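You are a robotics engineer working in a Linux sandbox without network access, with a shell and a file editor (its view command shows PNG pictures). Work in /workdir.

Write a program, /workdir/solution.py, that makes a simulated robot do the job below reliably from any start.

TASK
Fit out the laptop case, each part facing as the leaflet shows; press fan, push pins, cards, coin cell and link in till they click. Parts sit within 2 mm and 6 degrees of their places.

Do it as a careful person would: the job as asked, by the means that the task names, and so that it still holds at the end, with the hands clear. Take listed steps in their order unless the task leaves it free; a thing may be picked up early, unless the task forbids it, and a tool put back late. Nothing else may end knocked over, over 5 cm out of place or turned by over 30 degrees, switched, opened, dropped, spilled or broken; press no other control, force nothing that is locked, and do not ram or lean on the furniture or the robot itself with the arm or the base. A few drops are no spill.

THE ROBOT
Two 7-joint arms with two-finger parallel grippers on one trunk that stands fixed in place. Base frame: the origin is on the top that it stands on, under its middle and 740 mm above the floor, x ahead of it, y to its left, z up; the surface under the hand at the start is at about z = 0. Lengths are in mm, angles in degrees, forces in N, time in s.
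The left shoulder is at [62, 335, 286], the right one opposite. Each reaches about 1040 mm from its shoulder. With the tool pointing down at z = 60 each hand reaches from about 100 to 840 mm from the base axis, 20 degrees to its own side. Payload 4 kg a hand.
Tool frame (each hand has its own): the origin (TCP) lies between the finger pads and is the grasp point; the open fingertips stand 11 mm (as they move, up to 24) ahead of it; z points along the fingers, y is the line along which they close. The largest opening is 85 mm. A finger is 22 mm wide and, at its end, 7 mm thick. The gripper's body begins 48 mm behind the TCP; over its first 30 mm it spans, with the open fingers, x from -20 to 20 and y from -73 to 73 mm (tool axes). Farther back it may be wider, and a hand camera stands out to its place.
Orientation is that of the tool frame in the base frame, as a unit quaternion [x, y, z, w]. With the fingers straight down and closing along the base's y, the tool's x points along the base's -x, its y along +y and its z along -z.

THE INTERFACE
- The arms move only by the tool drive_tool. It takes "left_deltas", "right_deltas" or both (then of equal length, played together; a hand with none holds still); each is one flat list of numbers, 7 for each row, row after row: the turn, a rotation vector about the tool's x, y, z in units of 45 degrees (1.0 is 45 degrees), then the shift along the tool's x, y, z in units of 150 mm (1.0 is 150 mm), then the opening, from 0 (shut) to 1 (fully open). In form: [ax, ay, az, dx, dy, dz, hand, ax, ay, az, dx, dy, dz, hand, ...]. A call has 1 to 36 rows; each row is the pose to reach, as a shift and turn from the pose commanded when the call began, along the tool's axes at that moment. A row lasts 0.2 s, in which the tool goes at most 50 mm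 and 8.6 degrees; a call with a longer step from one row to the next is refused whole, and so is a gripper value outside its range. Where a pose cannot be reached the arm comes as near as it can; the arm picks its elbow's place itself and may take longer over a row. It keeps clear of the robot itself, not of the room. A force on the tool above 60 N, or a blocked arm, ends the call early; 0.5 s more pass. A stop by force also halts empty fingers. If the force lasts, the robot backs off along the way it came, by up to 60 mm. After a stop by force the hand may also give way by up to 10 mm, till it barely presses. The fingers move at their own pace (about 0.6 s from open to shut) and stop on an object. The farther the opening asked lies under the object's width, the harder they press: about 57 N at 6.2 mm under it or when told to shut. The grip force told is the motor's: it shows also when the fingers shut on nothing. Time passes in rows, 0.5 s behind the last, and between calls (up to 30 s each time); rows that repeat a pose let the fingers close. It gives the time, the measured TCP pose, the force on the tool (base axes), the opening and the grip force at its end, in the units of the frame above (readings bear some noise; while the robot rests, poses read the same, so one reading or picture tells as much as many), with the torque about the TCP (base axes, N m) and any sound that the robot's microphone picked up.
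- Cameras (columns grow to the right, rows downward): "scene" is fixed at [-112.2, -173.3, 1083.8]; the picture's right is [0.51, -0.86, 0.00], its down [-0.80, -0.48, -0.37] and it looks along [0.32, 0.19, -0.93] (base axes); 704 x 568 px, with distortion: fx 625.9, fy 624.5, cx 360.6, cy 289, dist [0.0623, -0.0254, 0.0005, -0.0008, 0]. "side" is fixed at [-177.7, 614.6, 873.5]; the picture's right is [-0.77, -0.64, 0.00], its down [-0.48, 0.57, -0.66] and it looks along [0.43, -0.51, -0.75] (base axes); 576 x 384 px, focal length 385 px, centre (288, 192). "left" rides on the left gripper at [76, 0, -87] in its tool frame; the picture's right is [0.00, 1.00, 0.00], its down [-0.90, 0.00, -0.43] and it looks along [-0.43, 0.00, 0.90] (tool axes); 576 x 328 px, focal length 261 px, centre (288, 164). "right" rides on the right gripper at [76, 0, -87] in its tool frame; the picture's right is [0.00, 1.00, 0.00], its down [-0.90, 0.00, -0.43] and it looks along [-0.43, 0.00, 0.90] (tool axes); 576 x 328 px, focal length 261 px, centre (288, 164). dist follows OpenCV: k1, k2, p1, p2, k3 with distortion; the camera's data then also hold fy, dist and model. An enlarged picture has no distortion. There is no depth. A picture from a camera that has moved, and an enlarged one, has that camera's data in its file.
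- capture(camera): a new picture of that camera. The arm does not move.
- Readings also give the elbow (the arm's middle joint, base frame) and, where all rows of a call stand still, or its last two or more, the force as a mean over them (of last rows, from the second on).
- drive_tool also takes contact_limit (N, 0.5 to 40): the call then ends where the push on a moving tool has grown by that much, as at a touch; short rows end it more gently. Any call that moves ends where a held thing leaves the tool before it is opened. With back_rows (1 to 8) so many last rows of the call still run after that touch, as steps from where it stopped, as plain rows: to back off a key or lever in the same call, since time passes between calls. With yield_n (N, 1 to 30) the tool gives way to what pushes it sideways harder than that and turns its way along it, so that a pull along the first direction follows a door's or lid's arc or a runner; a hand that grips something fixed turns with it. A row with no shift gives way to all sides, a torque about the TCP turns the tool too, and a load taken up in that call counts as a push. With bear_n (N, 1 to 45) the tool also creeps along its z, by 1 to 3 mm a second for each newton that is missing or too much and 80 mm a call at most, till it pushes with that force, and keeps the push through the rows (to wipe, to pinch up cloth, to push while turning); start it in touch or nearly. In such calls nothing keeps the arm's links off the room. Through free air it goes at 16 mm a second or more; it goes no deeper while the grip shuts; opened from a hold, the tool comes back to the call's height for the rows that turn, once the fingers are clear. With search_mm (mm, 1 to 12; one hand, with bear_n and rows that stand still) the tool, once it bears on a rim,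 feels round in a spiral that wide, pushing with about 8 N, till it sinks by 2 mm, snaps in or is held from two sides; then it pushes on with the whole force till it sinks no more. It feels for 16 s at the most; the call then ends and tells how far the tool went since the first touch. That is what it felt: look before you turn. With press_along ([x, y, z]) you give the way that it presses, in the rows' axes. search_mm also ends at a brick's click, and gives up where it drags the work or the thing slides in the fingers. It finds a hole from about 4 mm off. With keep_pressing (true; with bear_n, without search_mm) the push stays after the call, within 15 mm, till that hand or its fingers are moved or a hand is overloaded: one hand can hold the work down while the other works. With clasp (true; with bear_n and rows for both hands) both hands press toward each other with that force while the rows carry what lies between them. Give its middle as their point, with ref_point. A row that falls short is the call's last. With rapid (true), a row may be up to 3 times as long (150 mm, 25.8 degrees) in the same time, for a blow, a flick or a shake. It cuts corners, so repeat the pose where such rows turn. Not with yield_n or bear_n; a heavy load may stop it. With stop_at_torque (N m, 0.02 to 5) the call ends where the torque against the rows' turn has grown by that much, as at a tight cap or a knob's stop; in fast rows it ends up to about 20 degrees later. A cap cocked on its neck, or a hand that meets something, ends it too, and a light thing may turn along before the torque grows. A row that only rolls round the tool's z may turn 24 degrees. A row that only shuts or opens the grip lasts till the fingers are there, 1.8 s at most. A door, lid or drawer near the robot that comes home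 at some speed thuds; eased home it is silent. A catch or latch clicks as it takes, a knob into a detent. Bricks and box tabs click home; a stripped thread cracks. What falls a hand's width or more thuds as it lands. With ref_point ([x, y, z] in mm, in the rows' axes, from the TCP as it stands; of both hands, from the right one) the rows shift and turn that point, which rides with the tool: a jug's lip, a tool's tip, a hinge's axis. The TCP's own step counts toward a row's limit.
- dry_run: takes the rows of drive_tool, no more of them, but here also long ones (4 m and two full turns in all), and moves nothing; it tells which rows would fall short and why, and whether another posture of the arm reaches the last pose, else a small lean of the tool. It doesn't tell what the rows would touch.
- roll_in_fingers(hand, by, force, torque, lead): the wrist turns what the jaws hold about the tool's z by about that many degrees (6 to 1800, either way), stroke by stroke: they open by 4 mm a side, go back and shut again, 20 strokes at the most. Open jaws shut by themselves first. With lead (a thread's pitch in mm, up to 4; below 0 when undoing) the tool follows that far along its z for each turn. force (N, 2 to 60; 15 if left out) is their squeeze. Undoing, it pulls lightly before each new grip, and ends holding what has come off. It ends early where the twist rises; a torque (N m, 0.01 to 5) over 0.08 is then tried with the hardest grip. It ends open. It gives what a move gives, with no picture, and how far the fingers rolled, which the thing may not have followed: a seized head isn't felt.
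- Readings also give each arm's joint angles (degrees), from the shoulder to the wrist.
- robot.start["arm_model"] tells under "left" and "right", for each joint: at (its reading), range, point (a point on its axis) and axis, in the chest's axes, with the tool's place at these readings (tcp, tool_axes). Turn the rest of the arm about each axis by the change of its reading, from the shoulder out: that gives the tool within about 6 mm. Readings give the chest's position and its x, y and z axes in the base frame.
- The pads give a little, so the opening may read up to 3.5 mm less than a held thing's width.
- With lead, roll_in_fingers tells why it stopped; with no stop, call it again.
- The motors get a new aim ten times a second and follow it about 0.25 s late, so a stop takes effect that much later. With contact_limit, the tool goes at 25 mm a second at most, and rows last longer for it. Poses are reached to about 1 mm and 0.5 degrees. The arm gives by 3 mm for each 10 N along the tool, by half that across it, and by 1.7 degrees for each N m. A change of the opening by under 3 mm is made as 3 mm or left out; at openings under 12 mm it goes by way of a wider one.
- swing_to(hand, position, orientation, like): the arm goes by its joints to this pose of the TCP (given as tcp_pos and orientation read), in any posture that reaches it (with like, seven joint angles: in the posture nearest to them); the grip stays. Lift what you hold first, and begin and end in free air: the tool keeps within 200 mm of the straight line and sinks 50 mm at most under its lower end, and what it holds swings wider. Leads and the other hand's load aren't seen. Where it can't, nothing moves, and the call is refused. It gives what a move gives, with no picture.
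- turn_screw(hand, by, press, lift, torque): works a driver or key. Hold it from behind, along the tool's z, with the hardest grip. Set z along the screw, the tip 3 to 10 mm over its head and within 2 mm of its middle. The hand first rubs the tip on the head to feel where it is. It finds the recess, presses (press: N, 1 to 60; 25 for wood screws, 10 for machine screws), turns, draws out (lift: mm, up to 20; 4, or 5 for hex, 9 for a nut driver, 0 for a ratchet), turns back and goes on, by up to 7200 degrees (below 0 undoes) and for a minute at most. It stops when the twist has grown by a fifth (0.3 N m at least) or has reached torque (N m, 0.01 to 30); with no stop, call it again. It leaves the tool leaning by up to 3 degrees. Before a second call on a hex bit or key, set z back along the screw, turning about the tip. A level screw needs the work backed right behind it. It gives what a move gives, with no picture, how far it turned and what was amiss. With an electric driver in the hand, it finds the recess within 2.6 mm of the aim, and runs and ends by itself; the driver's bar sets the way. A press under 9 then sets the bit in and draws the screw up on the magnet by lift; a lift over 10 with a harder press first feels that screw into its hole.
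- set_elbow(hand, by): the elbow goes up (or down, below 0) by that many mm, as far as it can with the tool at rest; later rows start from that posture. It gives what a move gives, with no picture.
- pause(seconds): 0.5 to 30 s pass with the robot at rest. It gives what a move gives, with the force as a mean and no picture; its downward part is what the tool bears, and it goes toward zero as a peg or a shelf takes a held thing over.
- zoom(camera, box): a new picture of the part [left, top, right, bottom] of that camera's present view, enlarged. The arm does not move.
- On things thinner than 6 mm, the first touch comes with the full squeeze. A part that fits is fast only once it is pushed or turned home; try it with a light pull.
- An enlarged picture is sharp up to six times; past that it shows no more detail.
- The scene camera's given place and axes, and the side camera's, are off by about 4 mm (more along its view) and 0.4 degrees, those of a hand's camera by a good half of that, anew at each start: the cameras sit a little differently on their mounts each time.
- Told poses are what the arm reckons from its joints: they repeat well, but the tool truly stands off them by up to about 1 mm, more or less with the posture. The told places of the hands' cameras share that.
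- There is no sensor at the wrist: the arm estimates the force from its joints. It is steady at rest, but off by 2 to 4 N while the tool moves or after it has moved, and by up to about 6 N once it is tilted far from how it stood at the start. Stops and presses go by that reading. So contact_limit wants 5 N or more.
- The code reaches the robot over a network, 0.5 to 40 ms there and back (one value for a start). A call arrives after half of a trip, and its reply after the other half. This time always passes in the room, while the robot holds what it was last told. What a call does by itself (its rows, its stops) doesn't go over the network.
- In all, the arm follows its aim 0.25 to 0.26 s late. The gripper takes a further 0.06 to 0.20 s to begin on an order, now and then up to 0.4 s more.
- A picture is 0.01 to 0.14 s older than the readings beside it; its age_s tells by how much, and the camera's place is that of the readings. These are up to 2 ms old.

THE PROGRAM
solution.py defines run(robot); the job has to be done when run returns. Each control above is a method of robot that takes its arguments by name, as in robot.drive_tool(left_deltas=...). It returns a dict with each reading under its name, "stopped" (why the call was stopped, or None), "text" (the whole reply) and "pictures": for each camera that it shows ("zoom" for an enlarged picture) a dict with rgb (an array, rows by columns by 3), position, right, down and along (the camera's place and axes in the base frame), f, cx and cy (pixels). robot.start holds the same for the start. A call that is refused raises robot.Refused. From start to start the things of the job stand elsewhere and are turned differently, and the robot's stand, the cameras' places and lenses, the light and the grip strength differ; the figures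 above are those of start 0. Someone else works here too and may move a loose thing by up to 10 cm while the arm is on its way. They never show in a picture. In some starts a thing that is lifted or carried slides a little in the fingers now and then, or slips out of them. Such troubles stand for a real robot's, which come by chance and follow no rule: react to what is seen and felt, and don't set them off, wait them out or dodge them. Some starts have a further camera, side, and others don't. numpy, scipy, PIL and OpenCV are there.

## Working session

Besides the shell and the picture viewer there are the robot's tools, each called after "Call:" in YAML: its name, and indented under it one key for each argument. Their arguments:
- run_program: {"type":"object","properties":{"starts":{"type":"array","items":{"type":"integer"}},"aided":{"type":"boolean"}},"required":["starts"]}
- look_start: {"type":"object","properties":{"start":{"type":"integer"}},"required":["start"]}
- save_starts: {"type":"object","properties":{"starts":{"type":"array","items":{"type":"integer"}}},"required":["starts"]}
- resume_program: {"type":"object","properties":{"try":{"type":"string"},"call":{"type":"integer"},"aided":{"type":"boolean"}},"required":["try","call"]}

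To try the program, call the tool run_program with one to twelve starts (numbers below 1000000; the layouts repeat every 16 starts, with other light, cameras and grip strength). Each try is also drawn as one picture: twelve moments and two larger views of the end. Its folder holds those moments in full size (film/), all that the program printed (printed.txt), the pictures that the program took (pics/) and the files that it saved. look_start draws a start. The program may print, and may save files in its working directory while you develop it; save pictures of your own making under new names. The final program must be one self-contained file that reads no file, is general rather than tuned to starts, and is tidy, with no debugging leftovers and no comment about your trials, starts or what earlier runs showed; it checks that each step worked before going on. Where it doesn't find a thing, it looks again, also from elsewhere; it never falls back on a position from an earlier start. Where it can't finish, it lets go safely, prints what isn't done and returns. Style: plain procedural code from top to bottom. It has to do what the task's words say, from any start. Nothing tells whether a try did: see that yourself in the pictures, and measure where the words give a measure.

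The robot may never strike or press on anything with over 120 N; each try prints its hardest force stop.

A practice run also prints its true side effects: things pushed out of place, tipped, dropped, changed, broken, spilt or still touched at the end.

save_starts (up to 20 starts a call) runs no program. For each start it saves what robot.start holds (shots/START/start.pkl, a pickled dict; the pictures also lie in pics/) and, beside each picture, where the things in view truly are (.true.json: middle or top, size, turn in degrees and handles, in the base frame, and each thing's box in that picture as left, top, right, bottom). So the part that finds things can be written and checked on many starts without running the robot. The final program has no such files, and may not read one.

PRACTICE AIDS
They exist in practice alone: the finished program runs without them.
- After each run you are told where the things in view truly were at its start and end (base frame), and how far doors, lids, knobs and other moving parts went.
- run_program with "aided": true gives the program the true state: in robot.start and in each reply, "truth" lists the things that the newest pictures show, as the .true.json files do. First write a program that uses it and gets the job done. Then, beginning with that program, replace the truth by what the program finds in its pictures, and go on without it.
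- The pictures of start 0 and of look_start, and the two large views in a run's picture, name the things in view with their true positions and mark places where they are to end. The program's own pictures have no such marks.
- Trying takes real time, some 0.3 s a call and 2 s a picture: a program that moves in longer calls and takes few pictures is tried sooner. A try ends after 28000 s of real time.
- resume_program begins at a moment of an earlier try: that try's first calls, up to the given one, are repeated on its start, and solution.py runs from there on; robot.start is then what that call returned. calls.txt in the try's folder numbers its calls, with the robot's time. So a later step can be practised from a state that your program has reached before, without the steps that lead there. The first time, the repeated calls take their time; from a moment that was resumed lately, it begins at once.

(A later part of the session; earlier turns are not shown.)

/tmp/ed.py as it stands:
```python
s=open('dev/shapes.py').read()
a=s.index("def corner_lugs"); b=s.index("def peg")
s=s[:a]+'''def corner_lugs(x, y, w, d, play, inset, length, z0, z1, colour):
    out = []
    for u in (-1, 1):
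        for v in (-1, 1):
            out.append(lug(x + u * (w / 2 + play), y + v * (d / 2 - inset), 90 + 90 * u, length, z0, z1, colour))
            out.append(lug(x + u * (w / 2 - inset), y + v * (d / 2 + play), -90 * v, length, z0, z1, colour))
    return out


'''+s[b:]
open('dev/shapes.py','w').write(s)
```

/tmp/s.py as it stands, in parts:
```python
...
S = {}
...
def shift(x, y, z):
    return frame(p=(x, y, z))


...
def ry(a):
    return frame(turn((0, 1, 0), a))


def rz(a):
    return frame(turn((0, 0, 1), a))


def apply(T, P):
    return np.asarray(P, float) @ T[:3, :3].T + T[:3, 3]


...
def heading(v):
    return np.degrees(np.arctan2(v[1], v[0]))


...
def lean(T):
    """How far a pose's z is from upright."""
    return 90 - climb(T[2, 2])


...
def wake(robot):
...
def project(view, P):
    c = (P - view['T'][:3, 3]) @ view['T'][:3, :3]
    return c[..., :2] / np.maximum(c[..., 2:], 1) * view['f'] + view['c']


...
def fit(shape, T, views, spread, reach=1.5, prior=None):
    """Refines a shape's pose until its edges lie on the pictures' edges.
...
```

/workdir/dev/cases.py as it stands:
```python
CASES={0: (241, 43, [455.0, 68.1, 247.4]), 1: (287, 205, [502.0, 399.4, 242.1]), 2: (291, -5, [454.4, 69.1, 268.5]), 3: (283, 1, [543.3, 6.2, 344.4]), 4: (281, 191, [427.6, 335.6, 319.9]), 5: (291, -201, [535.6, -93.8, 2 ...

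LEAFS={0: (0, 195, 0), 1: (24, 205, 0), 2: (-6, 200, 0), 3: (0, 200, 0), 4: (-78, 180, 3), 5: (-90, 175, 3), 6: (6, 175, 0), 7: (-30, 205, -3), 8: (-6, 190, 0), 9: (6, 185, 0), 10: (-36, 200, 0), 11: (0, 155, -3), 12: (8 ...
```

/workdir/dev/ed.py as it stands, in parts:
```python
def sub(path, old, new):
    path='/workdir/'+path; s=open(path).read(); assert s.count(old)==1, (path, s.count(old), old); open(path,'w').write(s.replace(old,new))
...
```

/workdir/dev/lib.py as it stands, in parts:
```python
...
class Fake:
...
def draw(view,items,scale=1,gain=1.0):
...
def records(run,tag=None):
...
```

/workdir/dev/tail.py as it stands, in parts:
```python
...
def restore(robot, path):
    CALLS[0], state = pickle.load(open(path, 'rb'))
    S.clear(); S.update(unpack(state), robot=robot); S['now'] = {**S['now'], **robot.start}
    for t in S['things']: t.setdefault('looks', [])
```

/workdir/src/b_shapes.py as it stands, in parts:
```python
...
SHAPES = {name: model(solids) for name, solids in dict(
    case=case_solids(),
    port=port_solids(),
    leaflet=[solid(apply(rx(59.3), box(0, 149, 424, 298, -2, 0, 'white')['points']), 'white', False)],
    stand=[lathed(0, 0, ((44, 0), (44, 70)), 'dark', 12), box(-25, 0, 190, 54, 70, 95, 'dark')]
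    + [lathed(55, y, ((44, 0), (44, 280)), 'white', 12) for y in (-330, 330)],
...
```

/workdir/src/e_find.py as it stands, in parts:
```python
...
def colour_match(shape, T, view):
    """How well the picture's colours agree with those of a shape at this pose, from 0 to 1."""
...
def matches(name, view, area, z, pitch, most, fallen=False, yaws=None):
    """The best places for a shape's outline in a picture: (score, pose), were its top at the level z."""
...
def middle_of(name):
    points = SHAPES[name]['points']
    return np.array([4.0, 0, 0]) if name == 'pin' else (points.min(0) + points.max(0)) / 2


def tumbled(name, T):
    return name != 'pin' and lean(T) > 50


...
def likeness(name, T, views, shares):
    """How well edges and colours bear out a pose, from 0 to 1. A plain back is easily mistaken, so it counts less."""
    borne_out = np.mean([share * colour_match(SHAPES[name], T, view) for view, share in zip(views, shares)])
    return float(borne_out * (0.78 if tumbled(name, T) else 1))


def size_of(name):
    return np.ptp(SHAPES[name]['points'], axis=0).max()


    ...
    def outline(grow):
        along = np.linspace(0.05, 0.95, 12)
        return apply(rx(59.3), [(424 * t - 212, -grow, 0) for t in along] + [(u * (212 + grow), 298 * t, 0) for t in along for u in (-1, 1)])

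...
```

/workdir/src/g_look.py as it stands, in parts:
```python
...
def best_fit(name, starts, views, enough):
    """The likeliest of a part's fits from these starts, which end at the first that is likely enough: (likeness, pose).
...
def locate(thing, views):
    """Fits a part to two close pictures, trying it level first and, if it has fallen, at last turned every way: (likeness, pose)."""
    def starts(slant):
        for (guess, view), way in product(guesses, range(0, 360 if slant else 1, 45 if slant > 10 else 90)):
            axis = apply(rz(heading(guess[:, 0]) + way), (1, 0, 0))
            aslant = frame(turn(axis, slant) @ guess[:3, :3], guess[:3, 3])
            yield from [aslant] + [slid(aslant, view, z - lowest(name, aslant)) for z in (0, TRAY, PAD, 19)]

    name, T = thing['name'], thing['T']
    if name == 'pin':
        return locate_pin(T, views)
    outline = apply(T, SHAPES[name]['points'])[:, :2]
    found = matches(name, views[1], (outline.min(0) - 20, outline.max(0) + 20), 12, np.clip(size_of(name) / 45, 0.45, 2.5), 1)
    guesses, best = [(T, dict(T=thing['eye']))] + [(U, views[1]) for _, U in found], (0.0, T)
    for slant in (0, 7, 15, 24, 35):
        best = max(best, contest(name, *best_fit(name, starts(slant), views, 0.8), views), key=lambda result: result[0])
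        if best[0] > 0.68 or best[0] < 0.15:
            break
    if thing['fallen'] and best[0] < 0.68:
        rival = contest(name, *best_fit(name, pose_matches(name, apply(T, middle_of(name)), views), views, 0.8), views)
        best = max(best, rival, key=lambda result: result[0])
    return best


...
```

```bash
cd /workdir; sed -i "s/for t in S\['things'\]: t.setdefault('looks', \[\])/for t in S['things']: t.setdefault('looks', []); t.setdefault('fallen', True)/" dev/r1.py dev/tail.py; grep -n setdefault dev/r1.py dev/tail.py; cat dev/v28.py; nproc; cat dev/pl.sh dev/q.sh; ls runs | tail -30
```

```text
dev/tail.py:119:    for t in S['things']: t.setdefault('looks', []); t.setdefault('fallen', True)
exec(open('/workdir/dev/lib.py').read())
wake(Fake(0))
for run in sys.argv[1:]:
  for r in records(run,['locate']):
    S['white']=r['white']; V=r['views']; name=r['name']; s0,T=r['r']
    if name=='pin': continue
    s,U=locate(name,r['T'],dict(T=r['seen']),V)
    if abs(s-s0)>.04 or norm(gap(T,U))>1.5: print(run,r['n'],name,f'{s0:.2f} -> {s:.2f}',gap(T,U),flush=True)
2
#!/bin/bash
d=$(ls -d /workdir/runs/$1* | head -1); f=$d/log.txt; [ -f $f ] || f=$d/printed.txt
sed 's/stops so far: [0-9]*, the hardest at [0-9]* N//; s/head pan, tilt: \[[^]]*\]//; s/  */ /g; s/\[ /[/g' $f | grep -v "^\[[0-9]*\] \(swing_to\|drive_tool\) \[[^a-z]*\] *$" | grep -v "^\.\?$" | grep -v "^\[[0-9]*\] case \[[^a-z]*$" | grep -v STATE | cut -c1-${2:-190}
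#!/bin/bash
# short log: only what is unusual
for d in /workdir/runs/$1*; do n=$(basename $d); echo "== $n $(tail -1 $d/log.txt | cut -c1-60)"
python3 - $d/log.txt <<'P'
import re,sys
step=''
for l in open(sys.argv[1]):
    l=re.sub(r' +',' ',re.sub(r'stops so far: \d+, the hardest at \d+ N','',l.strip())).replace('[ ','[')
    if '======' in l: step=l; continue
    show=any(w in l for w in ('failed','GAVE','Error','File','EASE','changes','DROP','RIVAL','stage','seated','thud','force')) and 'act FAILED' not in l
    m=re.search(r'lower short (\S+)',l); show|=bool(m) and float(m[1])>1.8
    m=re.search(r'locate \d+ \w+ (\S+)',l); show|=bool(m) and float(m[1])<0.62
    m=re.search(r'CHECK \d+ (None|\[(\S+) (\S+) (\S+?) ?\])',l); show|=bool(m) and (m[1]=='None' or float(m[2])>1.2 or float(m[3])>2.6 or float(m[4])>3.3)
    show|=' press ' in l and 'True' not in l or 'astray' in l and '[]' not in l
    m=re.search(r'rise (\S+)',l); show|=bool(m) and float(m[1])>1
    if show:
        if step: print(step); step=''
        print('  ',l[:170])
P
done
032_start28
033_start28
034_start26
034_start32
034_start34
034_start36
034_start37
034_start44
034_start51
034_start54
035_start103
035_start104
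035_start105
035_start107
035_start113
036_start104
037_start104
038_start120
038_start61
039_start200
039_start201
039_start202
039_start203
039_start204
040_start16
040_start202
040_start203
040_start29
040_start6
040_start7
```

```bash
cd /workdir; for r in 203 7 202; do echo == $r; grep -n -E "locate|DROP|GAVE|======|failed" runs/040_start$r/log.txt | head -60 | cut -c1-190; done
```

```text
== 203
20:[144] ====== 0 speaker
22:[196] locate 2 speaker 0.94 [197.6 445.7  13.1] yaw -81 lean 0.3 moved 2 TRUE(198,446,18 yaw -81 tilt 0 z[13, 22])
26:[209] DROP at [-181.  -60.   45.]
27:[209] failed: practice drop
50:[330] locate 14 speaker 0.91 [189.1 501.1  14. ] yaw -81 lean 0.3 moved 2 TRUE(189,501,18 yaw -81 tilt 0 z[13, 22])
59:[369] ====== 1 speaker
61:[379] locate 21 speaker 0.3 [172.6 257.5   5.4] yaw 88 lean 2.3 moved 1 TRUE(174,258,5 yaw 88 tilt 180 z[0, 9])
65:[514] locate 23 speaker 0.37 [287.   39.   10.5] yaw 0 lean 36.6 moved 22 TRUE(170,185,16 yaw -90 tilt 0 z[11, 20])
66:[560] locate 25 speaker 0.87 [168.6 184.1  11. ] yaw 90 lean 0.6 moved 16 TRUE(170,185,16 yaw -90 tilt 0 z[11, 20])
67:[560] failed impossible
72:[578] locate 27 speaker 0.48 [412.3 501.2  27.6] yaw 12 lean 98.2 moved 31 TRUE(174,258,5 yaw 88 tilt 180 z[0, 9])
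73:[619] locate 29 speaker 0.32 [172.2 256.4   2.9] yaw 87 lean 26.2 moved 7 TRUE(174,258,5 yaw 88 tilt 180 z[0, 9])
76:[732] locate 31 speaker 0.28 [403.5 516.2   8.2] yaw -170 lean 33.9 moved 3 TRUE(174,258,5 yaw 88 tilt 180 z[0, 9])
79:[771] locate 33 speaker 0.41 [289.4  12.8  18. ] yaw 0 lean 52.4 moved 6 TRUE(170,185,16 yaw -90 tilt 0 z[11, 20])
80:[805] locate 35 speaker 0.35 [173.5 258.9   3.6] yaw 90 lean 27.0 moved 2 TRUE(174,258,5 yaw 88 tilt 180 z[0, 9])
83:[902] locate 37 speaker 0.26 [399.6 506.5  29.8] yaw 2 lean 31.0 moved 30 TRUE(174,258,5 yaw 88 tilt 180 z[0, 9])
84:[902] failed: no speaker was found within reach
85:[948] locate 39 speaker 0.9 [168.7 184.   11.2] yaw 90 lean 0.3 moved 17 TRUE(170,185,16 yaw -90 tilt 0 z[11, 20])
86:[948] failed impossible
92:[1041] locate 41 speaker 0.47 [426.7 376.8   8.7] yaw -170 lean 81.5 moved 26 TRUE(174,258,5 yaw 88 tilt 180 z[0, 9])
97:[1148] locate 43 speaker 0.41 [418.9 463.5  22.4] yaw -171 lean 60.4 moved 32 TRUE(174,258,5 yaw 88 tilt 180 z[0, 9])
101:[1250] locate 45 speaker 0.9 [168.4 184.2  11.1] yaw 90 lean 0.6 moved 15 TRUE(170,185,16 yaw -90 tilt 0 z[11, 20])
102:[1250] failed impossible
103:[1272] locate 47 speaker 0.23 [406.8 514.9  13.6] yaw 9 lean 30.9 moved 2 TRUE(174,258,5 yaw 88 tilt 180 z[0, 9])
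106:[1380] locate 49 speaker 0.21 [ 388.1 -238.5    4.9] yaw -179 lean 19.4 moved 4 TRUE(170,185,16 yaw -90 tilt 0 z[11, 20])
108:[1404] locate 51 speaker 0.34 [174.  254.    1.7] yaw 80 lean 57.9 moved 2 TRUE(174,258,5 yaw 88 tilt 180 z[0, 9])
111:[1485] failed: no speaker was found within reach
116:[1509] locate 53 speaker 0.43 [402.1 516.3  14.7] yaw 13 lean 60.7 moved 38 TRUE(174,258,5 yaw 88 tilt 180 z[0, 9])
120:[1640] locate 55 speaker 0.13 [348.7 195.1   3.9] yaw -1 lean 26.2 moved 1 TRUE(170,185,16 yaw -90 tilt 0 z[11, 20])
123:[1651] locate 57 speaker 0.43 [417.8 469.1  22.1] yaw -169 lean 59.6 moved 28 TRUE(174,258,5 yaw 88 tilt 180 z[0, 9])
126:[1677] locate 59 speaker 0.45 [412.1 502.9  21.6] yaw -171 lean 58.9 moved 29 TRUE(174,258,5 yaw 88 tilt 180 z[0, 9])
130:[1791] locate 61 speaker 0.17 [ 393.6 -231.7   -9.3] yaw 0 lean 1.5 moved 25 TRUE(170,185,16 yaw -90 tilt 0 z[11, 20])
134:[1907] locate 63 speaker 0.28 [427.4 375.3  -2.2] yaw 10 lean 6.2 moved 10 TRUE(174,258,5 yaw 88 tilt 180 z[0, 9])
135:[1943] locate 65 speaker 0.36 [289.5  47.5  18.2] yaw -177 lean 53.0 moved 2 TRUE(170,185,16 yaw -90 tilt 0 z[11, 20])
140:[2088] locate 67 speaker 0.38 [290.   47.1  12.3] yaw 180 lean 57.5 moved 2 TRUE(170,185,16 yaw -90 tilt 0 z[11, 20])
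141:[2088] failed: no speaker was found within reach
145:[2116] locate 69 speaker 0.44 [420.2 454.3  22.6] yaw -169 lean 60.4 moved 30 TRUE(174,258,5 yaw 88 tilt 180 z[0, 9])
153:[2310] locate 71 speaker 0.21 [423.7 385.3  10.4] yaw -170 lean 50.3 moved 2 TRUE(174,258,5 yaw 88 tilt 180 z[0, 9])
160:[2494] locate 73 speaker 0.24 [222.5  48.4  14.1] yaw 0 lean 7.2 moved 20 TRUE(170,185,16 yaw -90 tilt 0 z[11, 20])
164:[2600] locate 75 speaker 0.23 [140.7 -88.1   8.5] yaw 0 lean 0.7 moved 28 TRUE(170,185,16 yaw -90 tilt 0 z[11, 20])
173:[2831] failed: no speaker was found within reach
180:[3002] locate 77 speaker 0.29 [223.6  25.3   9.1] yaw 0 lean 15.6 moved 13 TRUE(170,185,16 yaw -90 tilt 0 z[11, 20])
220:[3372] locate 79 speaker 0.29 [405.9 512.    0.7] yaw 9 lean 91.6 moved 2 TRUE(174,258,5 yaw 88 tilt 180 z[0, 9])
223:[3476] locate 81 speaker 0.04 [-118.2  161.2    1.8] yaw 1 lean 2.3 moved 43 TRUE(170,185,16 yaw -90 tilt 0 z[11, 20])
226:[3589] locate 83 speaker 0.11 [ 391.7 -219.3    8.2] yaw -1 lean 5.3 moved 14 TRUE(170,185,16 yaw -90 tilt 0 z[11, 20])
227:[3589] failed: no speaker was found within reach
234:[3666] failed: there is no second view
235:[3684] locate 85 speaker 0.1 [185.3 341.   12.2] yaw -174 lean 27.9 moved 10 TRUE(174,258,5 yaw 88 tilt 180 z[0, 9])
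236:[3696] locate 87 speaker 0.22 [411.2 492.2  13.2] yaw 9 lean 28.0 moved 6 TRUE(174,258,5 yaw 88 tilt 180 z[0, 9])
254:[3819] locate 89 speaker 0.3 [184.6 362.6   9.7] yaw 9 lean 15.6 moved 26 TRUE(174,258,5 yaw 88 tilt 180 z[0, 9])
257:[3910] locate 91 speaker 0.29 [286.6  27.   -2.1] yaw 0 lean 0.5 moved 4 TRUE(170,185,16 yaw -90 tilt 0 z[11, 20])
266:[4152] locate 93 speaker 0.33 [386.5 443.8  22.8] yaw -104 lean 79.9 moved 1 TRUE(174,258,5 yaw 88 tilt 180 z[0, 9])
272:[4295] failed: no speaker was found within reach
285:[4600] locate 95 speaker 0.34 [425.  397.5   5.4] yaw 92 lean 90.8 moved 3 TRUE(174,258,5 yaw 88 tilt 180 z[0, 9])
303:[4733] locate 97 speaker 0.12 [340.9 -84.9  18. ] yaw -10 lean 32.9 moved 5 TRUE(170,185,16 yaw -90 tilt 0 z[11, 20])
314:[4981] locate 99 speaker 0.85 [168.4 184.   10.9] yaw 90 lean 0.7 moved 14 TRUE(170,185,16 yaw -90 tilt 0 z[11, 20])
315:[4981] failed impossible
333:[5076] failed: no speaker was found within reach
334:[5076] GAVE UP 1
335:[5076] ====== 2 hinge
== 7
18:[131] ====== 0 speaker
20:[181] locate 2 speaker 0.97 [194.9 505.4  13.5] yaw -90 lean 0.1 moved 1 TRUE(195,505,18 yaw -90 tilt 0 z[13, 22])
24:[194] DROP at [-187.  -70.   39.]
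25:[194] failed: practice drop
47:[305] locate 14 speaker 0.92 [194.9 449.2  13.1] yaw -90 lean 0.3 moved 1 TRUE(195,449,18 yaw -90 tilt 0 z[13, 22])
57:[343] ====== 1 speaker
59:[358] locate 21 speaker 0.13 [220.9 360.2  16.9] yaw 1 lean 26.6 moved 1 TRUE(224,287,11 yaw -93 tilt 90 z[0, 22])
60:[373] locate 23 speaker 0.24 [218.1 284.   -0.2] yaw -91 lean 22.0 moved 8 TRUE(224,287,11 yaw -93 tilt 90 z[0, 22])
67:[467] locate 25 speaker 0.96 [219.2 233.5  12.4] yaw 90 lean 0.4 moved 16 TRUE(220,234,16 yaw -90 tilt 0 z[11, 20])
68:[467] failed impossible
69:[491] locate 27 speaker 0.26 [404.4 483.   26. ] yaw -1 lean 35.5 moved 10 TRUE(224,287,11 yaw -93 tilt 90 z[0, 22])
70:[530] locate 29 speaker 0.3 [409.9 343.3   9. ] yaw 0 lean 34.2 moved 1 TRUE(224,287,11 yaw -93 tilt 90 z[0, 22])
71:[571] locate 31 speaker 0.22 [222.8 285.9   8.1] yaw -91 lean 48.6 moved 3 TRUE(224,287,11 yaw -93 tilt 90 z[0, 22])
74:[678] locate 33 speaker 0.29 [412.1 344.3  13. ] yaw 0 lean 36.6 moved 7 TRUE(224,287,11 yaw -93 tilt 90 z[0, 22])
75:[708] locate 35 speaker 0.37 [413.1 483.6  10.7] yaw -21 lean 64.2 moved 4 TRUE(224,287,11 yaw -93 tilt 90 z[0, 22])
77:[757] locate 37 speaker 0.36 [223.7 281.   15.8] yaw -85 lean 41.3 moved 5 TRUE(224,287,11 yaw -93 tilt 90 z[0, 22])
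93:[894] failed: no speaker was found within reach
98:[996] locate 39 speaker 0.3 [336.6  91.9  10.3] yaw 180 lean 32.8 moved 2 TRUE(220,234,16 yaw -90 tilt 0 z[11, 20])
105:[1102] locate 41 speaker 0.46 [414.9 469.6  21.1] yaw 0 lean 54.5 moved 27 TRUE(224,287,11 yaw -93 tilt 90 z[0, 22])
106:[1141] locate 43 speaker 0.28 [410.6 363.1  13.5] yaw 0 lean 39.6 moved 7 TRUE(224,287,11 yaw -93 tilt 90 z[0, 22])
107:[1177] locate 45 speaker 0.28 [222.8 287.9   9.2] yaw -94 lean 47.3 moved 7 TRUE(224,287,11 yaw -93 tilt 90 z[0, 22])
110:[1272] locate 47 speaker 0.4 [345.9  85.   26.9] yaw 1 lean 40.8 moved 22 TRUE(220,234,16 yaw -90 tilt 0 z[11, 20])
111:[1310] locate 49 speaker 0.13 [223.1 291.4  11.5] yaw -89 lean 31.1 moved 4 TRUE(224,287,11 yaw -93 tilt 90 z[0, 22])
115:[1404] locate 51 speaker 0.25 [409.8 458.5  15. ] yaw 0 lean 4.9 moved 7 TRUE(224,287,11 yaw -93 tilt 90 z[0, 22])
116:[1430] locate 53 speaker 0.26 [407.5 343.9  17.7] yaw 1 lean 43.6 moved 15 TRUE(224,287,11 yaw -93 tilt 90 z[0, 22])
117:[1430] failed: no speaker was found within reach
118:[1472] locate 55 speaker 0.95 [219.2 233.4  12.3] yaw 90 lean 0.4 moved 16 TRUE(220,234,16 yaw -90 tilt 0 z[11, 20])
119:[1472] failed impossible
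125:[1566] locate 57 speaker 0.38 [407.4 362.6  10.9] yaw -1 lean 56.7 moved 36 TRUE(224,287,11 yaw -93 tilt 90 z[0, 22])
138:[1839] locate 59 speaker 0.94 [219.1 233.6  12.1] yaw 90 lean 0.5 moved 16 TRUE(220,234,16 yaw -90 tilt 0 z[11, 20])
139:[1839] failed impossible
142:[1948] locate 61 speaker 0.3 [334.   93.    6.8] yaw 1 lean 76.5 moved 1 TRUE(220,234,16 yaw -90 tilt 0 z[11, 20])
148:[2060] locate 63 speaker 0.25 [412.1 379.7  25.2] yaw 2 lean 37.4 moved 28 TRUE(224,287,11 yaw -93 tilt 90 z[0, 22])
152:[2145] failed: no speaker was found within reach
159:[2241] locate 65 speaker 0.44 [413.8 462.8  15.6] yaw -1 lean 71.4 moved 34 TRUE(224,287,11 yaw -93 tilt 90 z[0, 22])
166:[2412] locate 67 speaker 0.3 [409.8 362.1  14.7] yaw 4 lean 47.0 moved 14 TRUE(224,287,11 yaw -93 tilt 90 z[0, 22])
170:[2526] locate 69 speaker 0.29 [332.8  67.7  22. ] yaw 178 lean 61.8 moved 3 TRUE(220,234,16 yaw -90 tilt 0 z[11, 20])
175:[2624] locate 71 speaker 0.25 [223.6 285.4  12.4] yaw -89 lean 55.0 moved 13 TRUE(224,287,11 yaw -93 tilt 90 z[0, 22])
176:[2656] locate 73 speaker 0.31 [412.4 347.1  13.5] yaw 0 lean 36.5 moved 7 TRUE(224,287,11 yaw -93 tilt 90 z[0, 22])
183:[2767] locate 75 speaker 0.45 [409.9 451.1   8.2] yaw 179 lean 74.2 moved 31 TRUE(224,287,11 yaw -93 tilt 90 z[0, 22])
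184:[2767] failed: no speaker was found within reach
192:[2950] locate 77 speaker 0.11 [225.8 276.3   5.9] yaw -85 lean 40.7 moved 6 TRUE(224,287,11 yaw -93 tilt 90 z[0, 22])
196:[3043] locate 79 speaker 0.21 [407.4 495.2  37.3] yaw -1 lean 30.4 moved 45 TRUE(224,287,11 yaw -93 tilt 90 z[0, 22])
202:[3209] locate 81 speaker 0.31 [403.3 447.5  28.7] yaw 0 lean 35.0 moved 13 TRUE(224,287,11 yaw -93 tilt 90 z[0, 22])
206:[3317] locate 83 speaker 0.3 [411.  374.   14.5] yaw 0 lean 37.5 moved 25 TRUE(224,287,11 yaw -93 tilt 90 z[0, 22])
208:[3340] locate 85 speaker 0.46 [413.8 459.   16.9] yaw 3 lean 41.9 moved 40 TRUE(224,287,11 yaw -93 tilt 90 z[0, 22])
211:[3421] failed: no speaker was found within reach
216:[3591] locate 87 speaker 0.24 [414.3 390.6  19.8] yaw 176 lean 74.3 moved 1 TRUE(224,287,11 yaw -93 tilt 90 z[0, 22])
260:[4130] locate 89 speaker 0.42 [414.5 345.9  22.6] yaw 18 lean 58.6 moved 21 TRUE(224,287,11 yaw -93 tilt 90 z[0, 22])
261:[4164] locate 91 speaker 0.27 [273.3  75.9  22.1] yaw 0 lean 9.6 moved 1 TRUE(220,234,16 yaw -90 tilt 0 z[11, 20])
268:[4306] failed: no speaker was found within reach
270:[4319] locate 93 speaker 0.34 [410.1 375.2  10.1] yaw -2 lean 76.6 moved 39 TRUE(224,287,11 yaw -93 tilt 90 z[0, 22])
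277:[4500] locate 95 speaker 0.3 [411.6 369.3  -7.7] yaw 0 lean 4.4 moved 39 TRUE(224,287,11 yaw -93 tilt 90 z[0, 22])
281:[4589] locate 97 speaker 0.28 [409.5 363.5   8.4] yaw 0 lean 33.1 moved 6 TRUE(224,287,11 yaw -93 tilt 90 z[0, 22])
314:[5085] failed: no speaker was found within reach
328:    say('======', k, STEPS[k][0]); dump(f'{k}b' if seated else k); r = _do_step(k, seated)
== 202
18:[144] ====== 0 speaker
20:[198] locate 2 speaker 0.89 [173.  682.4  13.8] yaw -99 lean 0.5 moved 3 TRUE(173,683,18 yaw -99 tilt 0 z[13, 22])
24:[212] DROP at [-187.  -65.   44.]
25:[212] failed: practice drop
28:[241] locate 5 speaker 0.96 [167.7 340.1  11.5] yaw -102 lean 0.5 moved 3 TRUE(169,340,16 yaw -102 tilt 0 z[11, 20])
29:[248] locate 7 speaker 0.93 [167.7 340.3  11.7] yaw -102 lean 0.5 moved 0 TRUE(169,340,16 yaw -102 tilt 0 z[11, 20])
30:[263] locate 9 speaker 0.88 [163.8 627.1  13.1] yaw -99 lean 0.1 moved 2 TRUE(164,628,18 yaw -99 tilt 0 z[13, 22])
43:[293] failed: the part did not go into its seat
44:[295] failed: there is nowhere to lay the part down
45:[295] failed: there is nowhere to lay the part down
46:[295] failed: there is nowhere to lay the part down
47:[295] failed: there is nowhere to lay the part down
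48:[295] failed: there is nowhere to lay the part down
49:[295] failed: there is nowhere to lay the part down
50:[295] GAVE UP 0
51:[295] failed: there is nowhere to lay the part down
52:[295] failed: there is nowhere to lay the part down
53:[295] ====== 1 speaker
78:[486] locate 27 speaker 0.92 [204.7 199.2  14.5] yaw -92 lean 6.1 moved 1 TRUE(206,199,19 yaw -92 tilt 6 z[11, 28])
82:[498] DROP at [ 80. -52.  36.]
83:[498] failed: practice drop
86:[534] locate 30 speaker 0.95 [178.7 110.   15.9] yaw -102 lean 13.6 moved 2 TRUE(180,109,20 yaw -101 tilt 14 z[9, 32])
95:[555] ====== 2 hinge
97:[585] locate 37 hinge 0.74 [119.  538.8  13.9] yaw -99 lean 1.9 moved 3 TRUE(123,539,18 yaw -99 tilt 0 z[13, 22])
98:[594] locate 39 hinge 0.73 [119.1 539.2  14. ] yaw -99 lean 0.9 moved 1 TRUE(123,539,18 yaw -99 tilt 0 z[13, 22])
103:[642] locate 41 hinge 0.7 [ 59.9 174.2   0.7] yaw 45 lean 0.6 moved 2 TRUE(59,176,5 yaw 45 tilt 0 z[0, 9])
107:[658] DROP at [-21. -87.  44.]
108:[658] failed: practice drop
111:[689] locate 44 hinge 0.72 [154.8 225.2  12.6] yaw 49 lean 1.5 moved 2 TRUE(153,227,16 yaw 50 tilt 0 z[11, 20])
114:[696] pick failed grip 39.7 (np.float64(37.2), 37.2, 0.1, [-1.0, -0.2, 3.1])
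115:[696] failed: the grip did not take
116:[703] locate 46 hinge 0.69 [155.5 226.9  12.2] yaw 49 lean 0.5 moved 2 TRUE(154,229,16 yaw 49 tilt 0 z[11, 20])
117:[712] locate 48 hinge 0.72 [154.8 226.5  11.6] yaw 49 lean 1.3 moved 1 TRUE(154,229,16 yaw 49 tilt 0 z[11, 20])
118:[733] locate 50 hinge 0.81 [173.2 530.7  14.6] yaw -99 lean 1.4 moved 3 TRUE(177,530,18 yaw -99 tilt 0 z[13, 22])
119:[748] locate 52 hinge 0.81 [172.2 530.6  14.2] yaw -99 lean 2.2 moved 1 TRUE(177,530,18 yaw -99 tilt 0 z[13, 22])
132:[790] ====== 3 hinge
135:[820] locate 62 hinge 0.68 [155.3 226.2  11.8] yaw 49 lean 1.3 moved 17 TRUE(154,229,16 yaw 49 tilt 0 z[11, 20])
136:[847] locate 64 hinge 0.71 [156.4 225.7  13. ] yaw 49 lean 8.6 moved 1 TRUE(154,229,16 yaw 49 tilt 0 z[11, 20])
137:[868] locate 66 hinge 0.7 [154.7 227.6  11.2] yaw 50 lean 2.2 moved 3 TRUE(154,229,16 yaw 49 tilt 0 z[11, 20])
138:[890] locate 68 hinge 0.71 [156.7 226.9  12.4] yaw 49 lean 1.6 moved 2 TRUE(154,229,16 yaw 49 tilt 0 z[11, 20])
139:[907] locate 70 hinge 0.71 [155.4 226.8  12.4] yaw 49 lean 1.0 moved 1 TRUE(154,229,16 yaw 49 tilt 0 z[11, 20])
142:[916] pick failed grip 39.7 (np.float64(37.2), 37.6, 0.7, [1.6, 0.8, 2.2])
143:[916] failed: the grip did not take
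144:[922] locate 72 hinge 0.72 [155.4 226.8  12.6] yaw 49 lean 0.8 moved 0 TRUE(154,229,16 yaw 49 tilt 0 z[11, 20])
147:[931] pick failed grip 39.7 (np.float64(37.2), 38.0, 0.7, [2.1, -0.4, 5.1])
148:[931] failed: the grip did not take
149:[940] locate 74 hinge 0.77 [154.9 226.8  11.7] yaw 49 lean 1.0 moved 0 TRUE(154,229,16 yaw 49 tilt 0 z[11, 20])
150:[946] locate 76 hinge 0.76 [154.5 226.9  11. ] yaw 49 lean 1.4 moved 0 TRUE(154,229,16 yaw 49 tilt 0 z[11, 20])
156:[1060] locate 78 hinge 0.51 [165.8  63.1   4.5] yaw 0 lean 2.3 moved 0 TRUE(154,229,16 yaw 49 tilt 0 z[11, 20])
157:[1060] failed impossible
174:[1172] locate 88 hinge 0.65 [321.6 321.   12.6] yaw -90 lean 12.3 moved 15 TRUE(326,321,16 yaw -90 tilt 0 z[11, 20])
175:[1172] failed impossible
176:[1201] locate 90 hinge 0.74 [155.1 226.6  12.2] yaw 49 lean 0.9 moved 1 TRUE(154,229,16 yaw 49 tilt 0 z[11, 20])
177:[1207] locate 92 hinge 0.74 [155.  226.8  12.1] yaw 49 lean 1.0 moved 0 TRUE(154,229,16 yaw 49 tilt 0 z[11, 20])
178:[1228] locate 94 hinge 0.29 [356.9 489.9   3. ] yaw -99 lean 11.5 moved 1 TRUE(326,321,16 yaw -90 tilt 0 z[11, 20])
179:[1260] locate 96 hinge 0.3 [181.9 703.4  13. ] yaw 171 lean 1.3 moved 3 TRUE(326,321,16 yaw -90 tilt 0 z[11, 20])
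184:[1345] failed: no hinge was found within reach
186:[1369] locate 98 hinge 0.46 [167.5 341.6  18.8] yaw 168 lean 4.6 moved 7 TRUE(154,229,16 yaw 49 tilt 0 z[11, 20])
208:[1494] locate 110 hinge 0.49 [166.3 637.1  33.9] yaw -6 lean 35.6 moved 29 TRUE(326,321,16 yaw -90 tilt 0 z[11, 20])
209:[1516] locate 112 hinge 0.22 [139.1 531.   -2.8] yaw 81 lean 14.0 moved 6 TRUE(326,321,16 yaw -90 tilt 0 z[11, 20])
```

```bash
cd /workdir; cat > dev/v30.py <<'E'
exec(open('/workdir/dev/lib.py').read())
wake(Fake(0))
def thing_of(r, fallen=True): return dict(name=r['name'],T=r['T'],eye=r['seen'],fallen=fallen,looks=[],views=r['views'],score=1)
ims=[]
for spec in sys.argv[1:]:
  run,ns=spec.split(':'); ns=[int(n) for n in ns.split(',')]
  for r in records(run,['locate']):
    if r['n'] not in ns: continue
    S['white']=r['white']; V=r['views']; name=r['name']; s0,T=r['r']; t0=time.time()
    s,U=locate(thing_of(r),V)
    print(run,r['n'],name,f'{s0:.2f} -> {s:.2f}',U[:3,3],'yaw',round(heading(U[:,0])),'lean',round(lean(U)),f'{time.time()-t0:.1f}s',flush=True)
    ims+= [draw(v,[(SHAPES[name],U)]) for v in V]
rows=[np.hstack(ims[i:i+4]+[np.zeros_like(ims[0])]*(4-len(ims[i:i+4]))) for i in range(0,len(ims),4)]
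cv2.imwrite('/tmp/a.png',cv2.resize(np.vstack(rows),None,fx=.8,fy=.8,interpolation=cv2.INTER_AREA)[...,::-1])
E
python3 dev/v30.py 040_start203:21,29,35,27,23 040_start7:23,31,37,27,29
```

```text
040_start203 21 speaker 0.30 -> 0.52 [172.45 257.5    8.99] yaw 88 lean 179 18.3s
040_start203 23 speaker 0.37 -> 0.37 [286.92  39.    10.3 ] yaw 1 lean 36 27.2s
040_start203 27 speaker 0.48 -> 0.36 [412.64 499.07  27.51] yaw 10 lean 98 22.3s
040_start203 29 speaker 0.32 -> 0.56 [172.52 257.44   8.83] yaw 88 lean 178 13.5s
040_start203 35 speaker 0.35 -> 0.67 [173.84 258.43   9.85] yaw -92 lean 179 13.4s
040_start7 23 speaker 0.24 -> 0.49 [222.82 282.04   9.92] yaw -69 lean 89 12.8s
040_start7 27 speaker 0.26 -> 0.28 [403.14 483.08  27.77] yaw -1 lean 36 24.6s
040_start7 29 speaker 0.30 -> 0.31 [409.83 343.1    8.98] yaw 1 lean 34 25.1s
040_start7 31 speaker 0.22 -> 0.30 [223.95 280.72  12.87] yaw -85 lean 45 16.0s
040_start7 37 speaker 0.36 -> 0.36 [223.68 282.13  13.64] yaw -86 lean 41 26.0s
```

View /tmp/a.png

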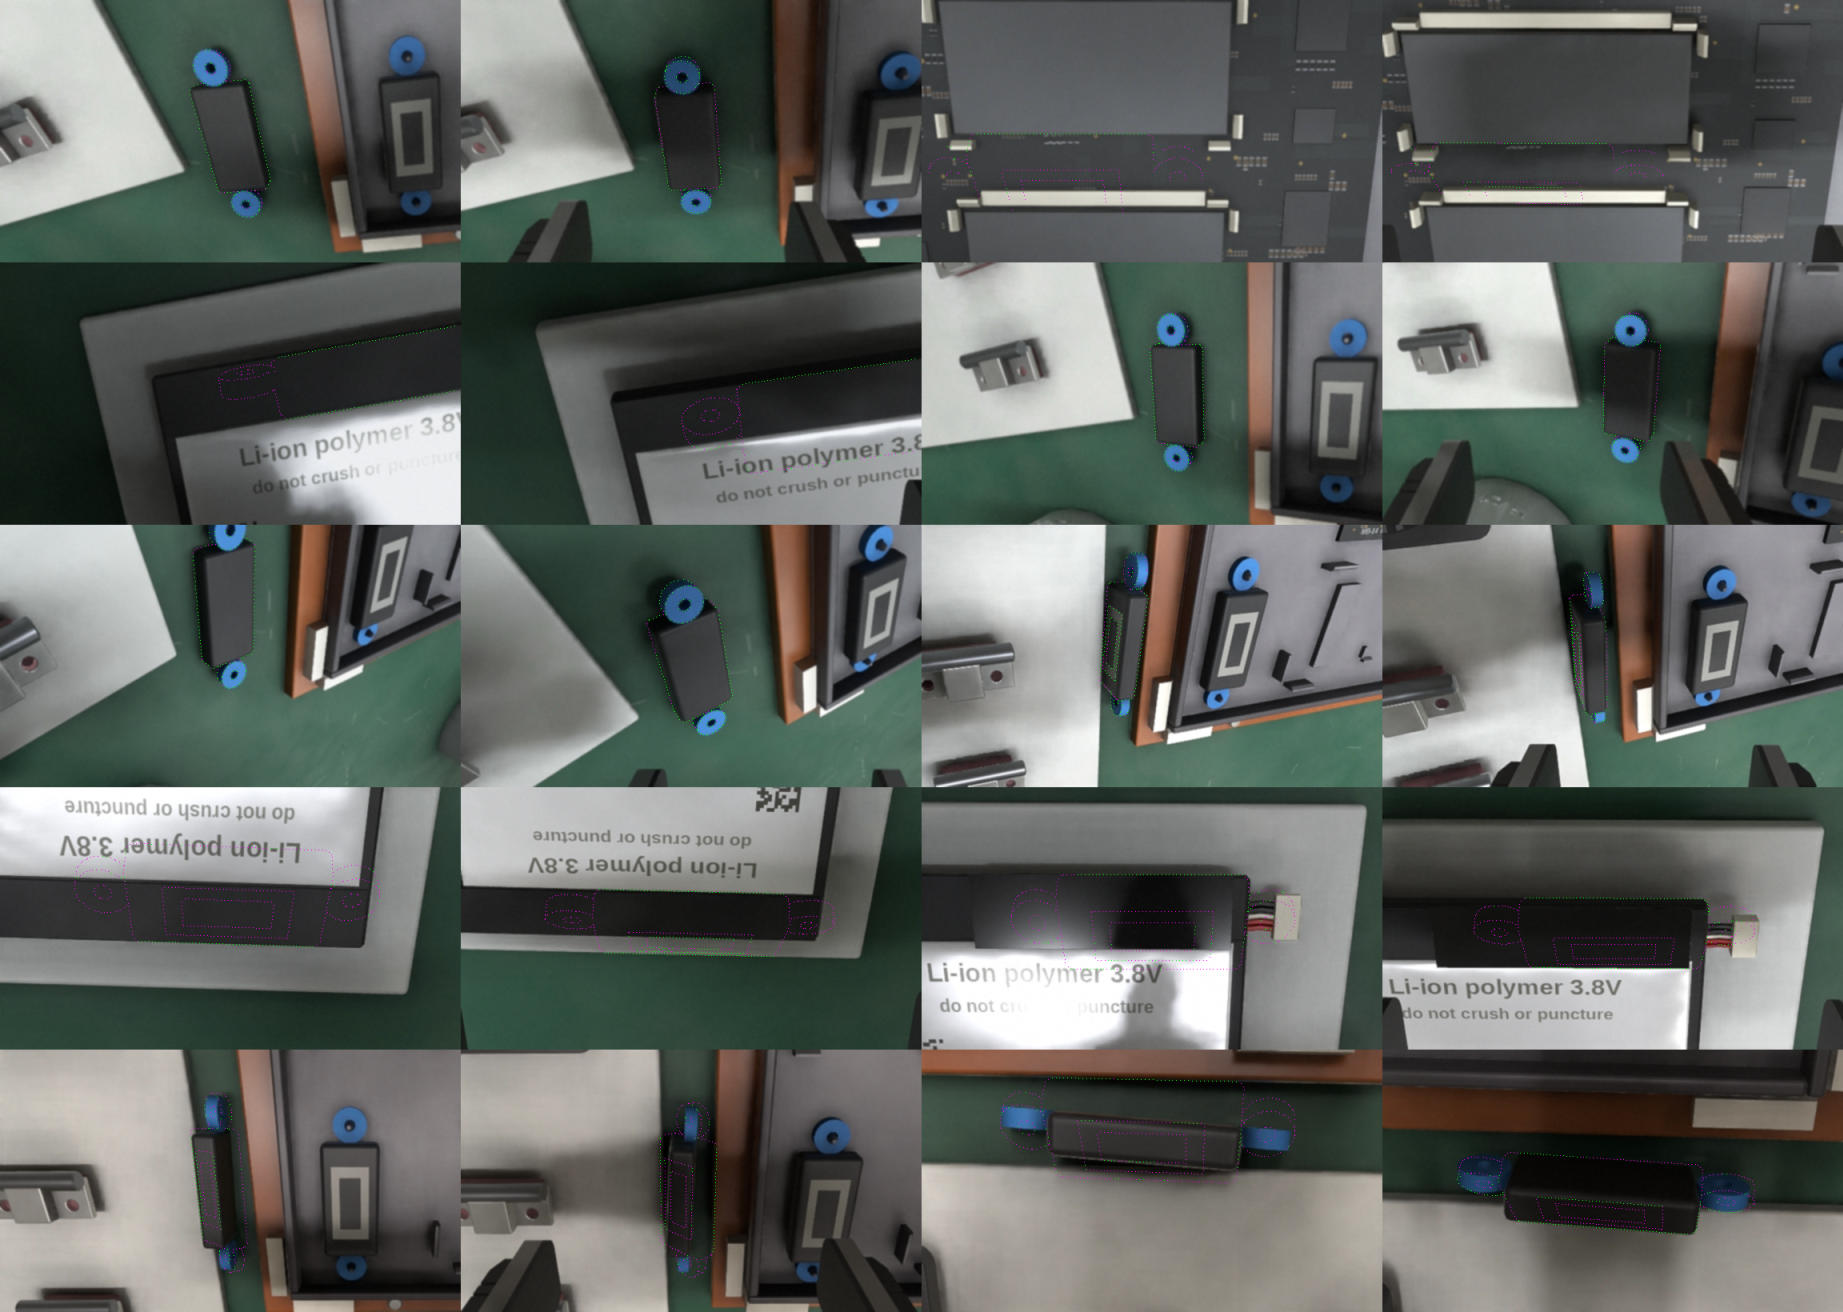

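```bash
cd /workdir; cat > /tmp/e.py <<'E'
exec(open('/workdir/dev/ed.py').read())
sub('src/e_find.py',"(0.78 if tumbled(name, T) else 1)","(0.85 if tumbled(name, T) else 1)")
sub('src/g_look.py',"""    found = matches(name, views[1], (outline.min(0) - 20, outline.max(0) + 20), 12, np.clip(size_of(name) / 45, 0.45, 2.5), 1)
    guesses, best = [(T, dict(T=thing['eye']))] + [(U, views[1]) for _, U in found], (0.0, T)
""","""    area, pitch = (outline.min(0) - 20, outline.max(0) + 20), np.clip(size_of(name) / 45, 0.45, 2.5)
    found = [(U, view) for view in views[not thing['fallen']:] for _, U in matches(name, view, area, 12, pitch, 1, thing['fallen'])]
    guesses, best = sorted([(T, dict(T=thing['eye']))] + found, key=lambda guess: tumbled(name, guess[0])), (0.0, T)
""")
E
python3 /tmp/e.py; python3 dev/v30.py 040_start203:21,29,35 040_start7:23,31,37,45,49,71,77
```

```text
040_start203 21 speaker 0.30 -> 0.59 [172.51 257.48   9.11] yaw -92 lean 179 30.4s
040_start203 29 speaker 0.32 -> 0.61 [172.58 257.39   8.97] yaw -92 lean 179 27.8s
040_start203 35 speaker 0.35 -> 0.73 [173.83 258.43   9.84] yaw -92 lean 179 1.5s
040_start7 23 speaker 0.24 -> 0.54 [222.82 282.04   9.92] yaw -69 lean 89 29.1s
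040_start7 31 speaker 0.22 -> 0.35 [223.71 290.21  12.33] yaw -163 lean 89 32.2s
040_start7 37 speaker 0.36 -> 0.38 [223.82 283.99  10.07] yaw 87 lean 40 54.0s
040_start7 45 speaker 0.28 -> 0.50 [223.63 283.43  11.27] yaw -113 lean 86 28.9s
040_start7 49 speaker 0.13 -> 0.31 [218.3  292.82   4.22] yaw -176 lean 90 28.0s
040_start7 71 speaker 0.25 -> 0.41 [215.61 301.73 -14.93] yaw 84 lean 109 31.4s
040_start7 77 speaker 0.11 -> 0.48 [223.35 282.94  10.88] yaw -101 lean 87 28.6s
```

View /tmp/a.png

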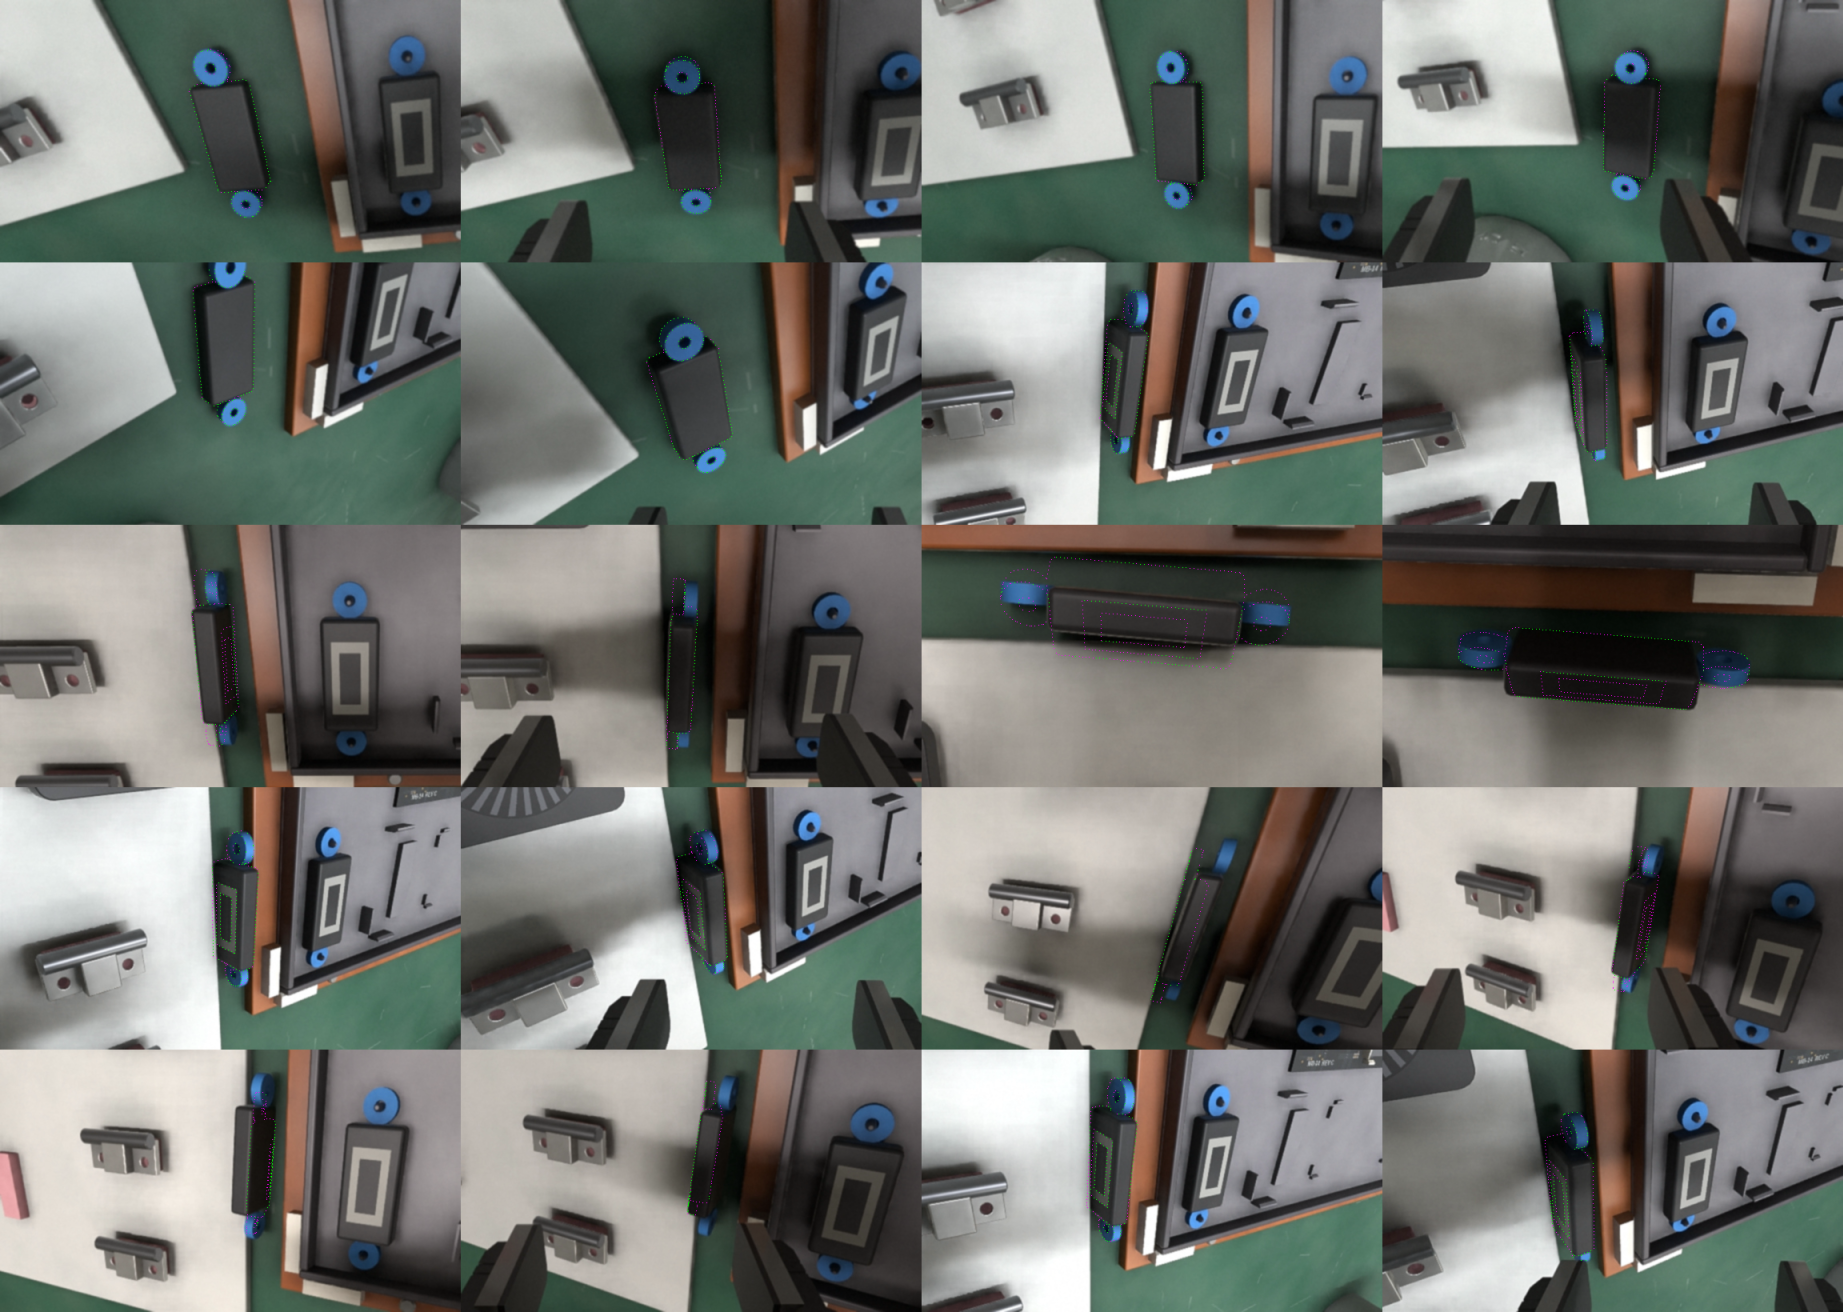

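```bash
cd /workdir; cat > /tmp/t.py <<'E'
exec(open('/workdir/dev/lib.py').read())
wake(Fake(0)); ims=[]
for r in records('040_start7',['locate']):
    if r['n'] not in (23,31,37,49,71,77): continue
    S['white']=r['white']; V=r['views']; name='speaker'
    best=best_fit(name,[shift(224+dx,287+dy,11+dz)@rz(y)@ry(90)@shift(*-middle_of(name)) for y in (-93,87) for dx in (-2,0,2) for dy in (-2,0,2) for dz in (-2,0,2)],V,1)
    U=best[1]; _,sh=fit(SHAPES[name],U,V,[1e-3]*6,.3)
    print(r['n'],best[0],apply(U,middle_of(name)),U[:3,2],sh,[colour_match(SHAPES[name],U,v) for v in V], 'pt',apply(r['T'],middle_of(name)))
    for v in V:
        im=draw(v,[(SHAPES[name],U)],2); c=(project(v,apply(U,middle_of(name)))*2).astype(int); im=np.pad(im,((250,250),(250,250),(0,0))); ims.append(im[c[1]+20:c[1]+480,c[0]+20:c[0]+480])
cv2.imwrite('/tmp/a.png',np.vstack([np.hstack(ims[i:i+4]) for i in range(0,12,4)])[...,::-1])
E
python3 /tmp/t.py
```

```text
23 0.6521030631565227 [223.56 286.82  10.75] [0.06 1.   0.01] [0.82 0.71] [np.float64(0.9882715029170643), np.float64(0.9918491485198091)] pt [222.48 278.6   21.41]
31 0.6864311607221519 [223.18 286.45  11.73] [0.06 1.   0.02] [0.86 0.82] [np.float64(0.9846448711342884), np.float64(0.9560334067444736)] pt [221.17 282.85   4.15]
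37 0.7793727990478388 [224.08 286.9   11.88] [0.06 1.   0.02] [0.95 0.9 ] [np.float64(1.0), np.float64(0.9959618062043311)] pt [222.14 286.82   6.4 ]
49 0.565594254165334 [223.48 286.14  11.59] [0.06 1.   0.02] [0.7  0.74] [np.float64(0.9899013207853566), np.float64(0.9782007323155734)] pt [224.89 292.71  22.76]
71 0.6726784948498881 [223.94 285.8   13.14] [0.06 1.   0.02] [0.86 0.73] [np.float64(0.9886795906150083), np.float64(0.9746752755502062)] pt [213.01 291.51  21.42]
77 0.6176846006814797 [223.42 287.16  11.04] [0.06 1.   0.01] [0.84 0.64] [np.float64(0.9827093699009598), np.float64(0.9941302786262627)] pt [226.8  272.92  21.01]
```

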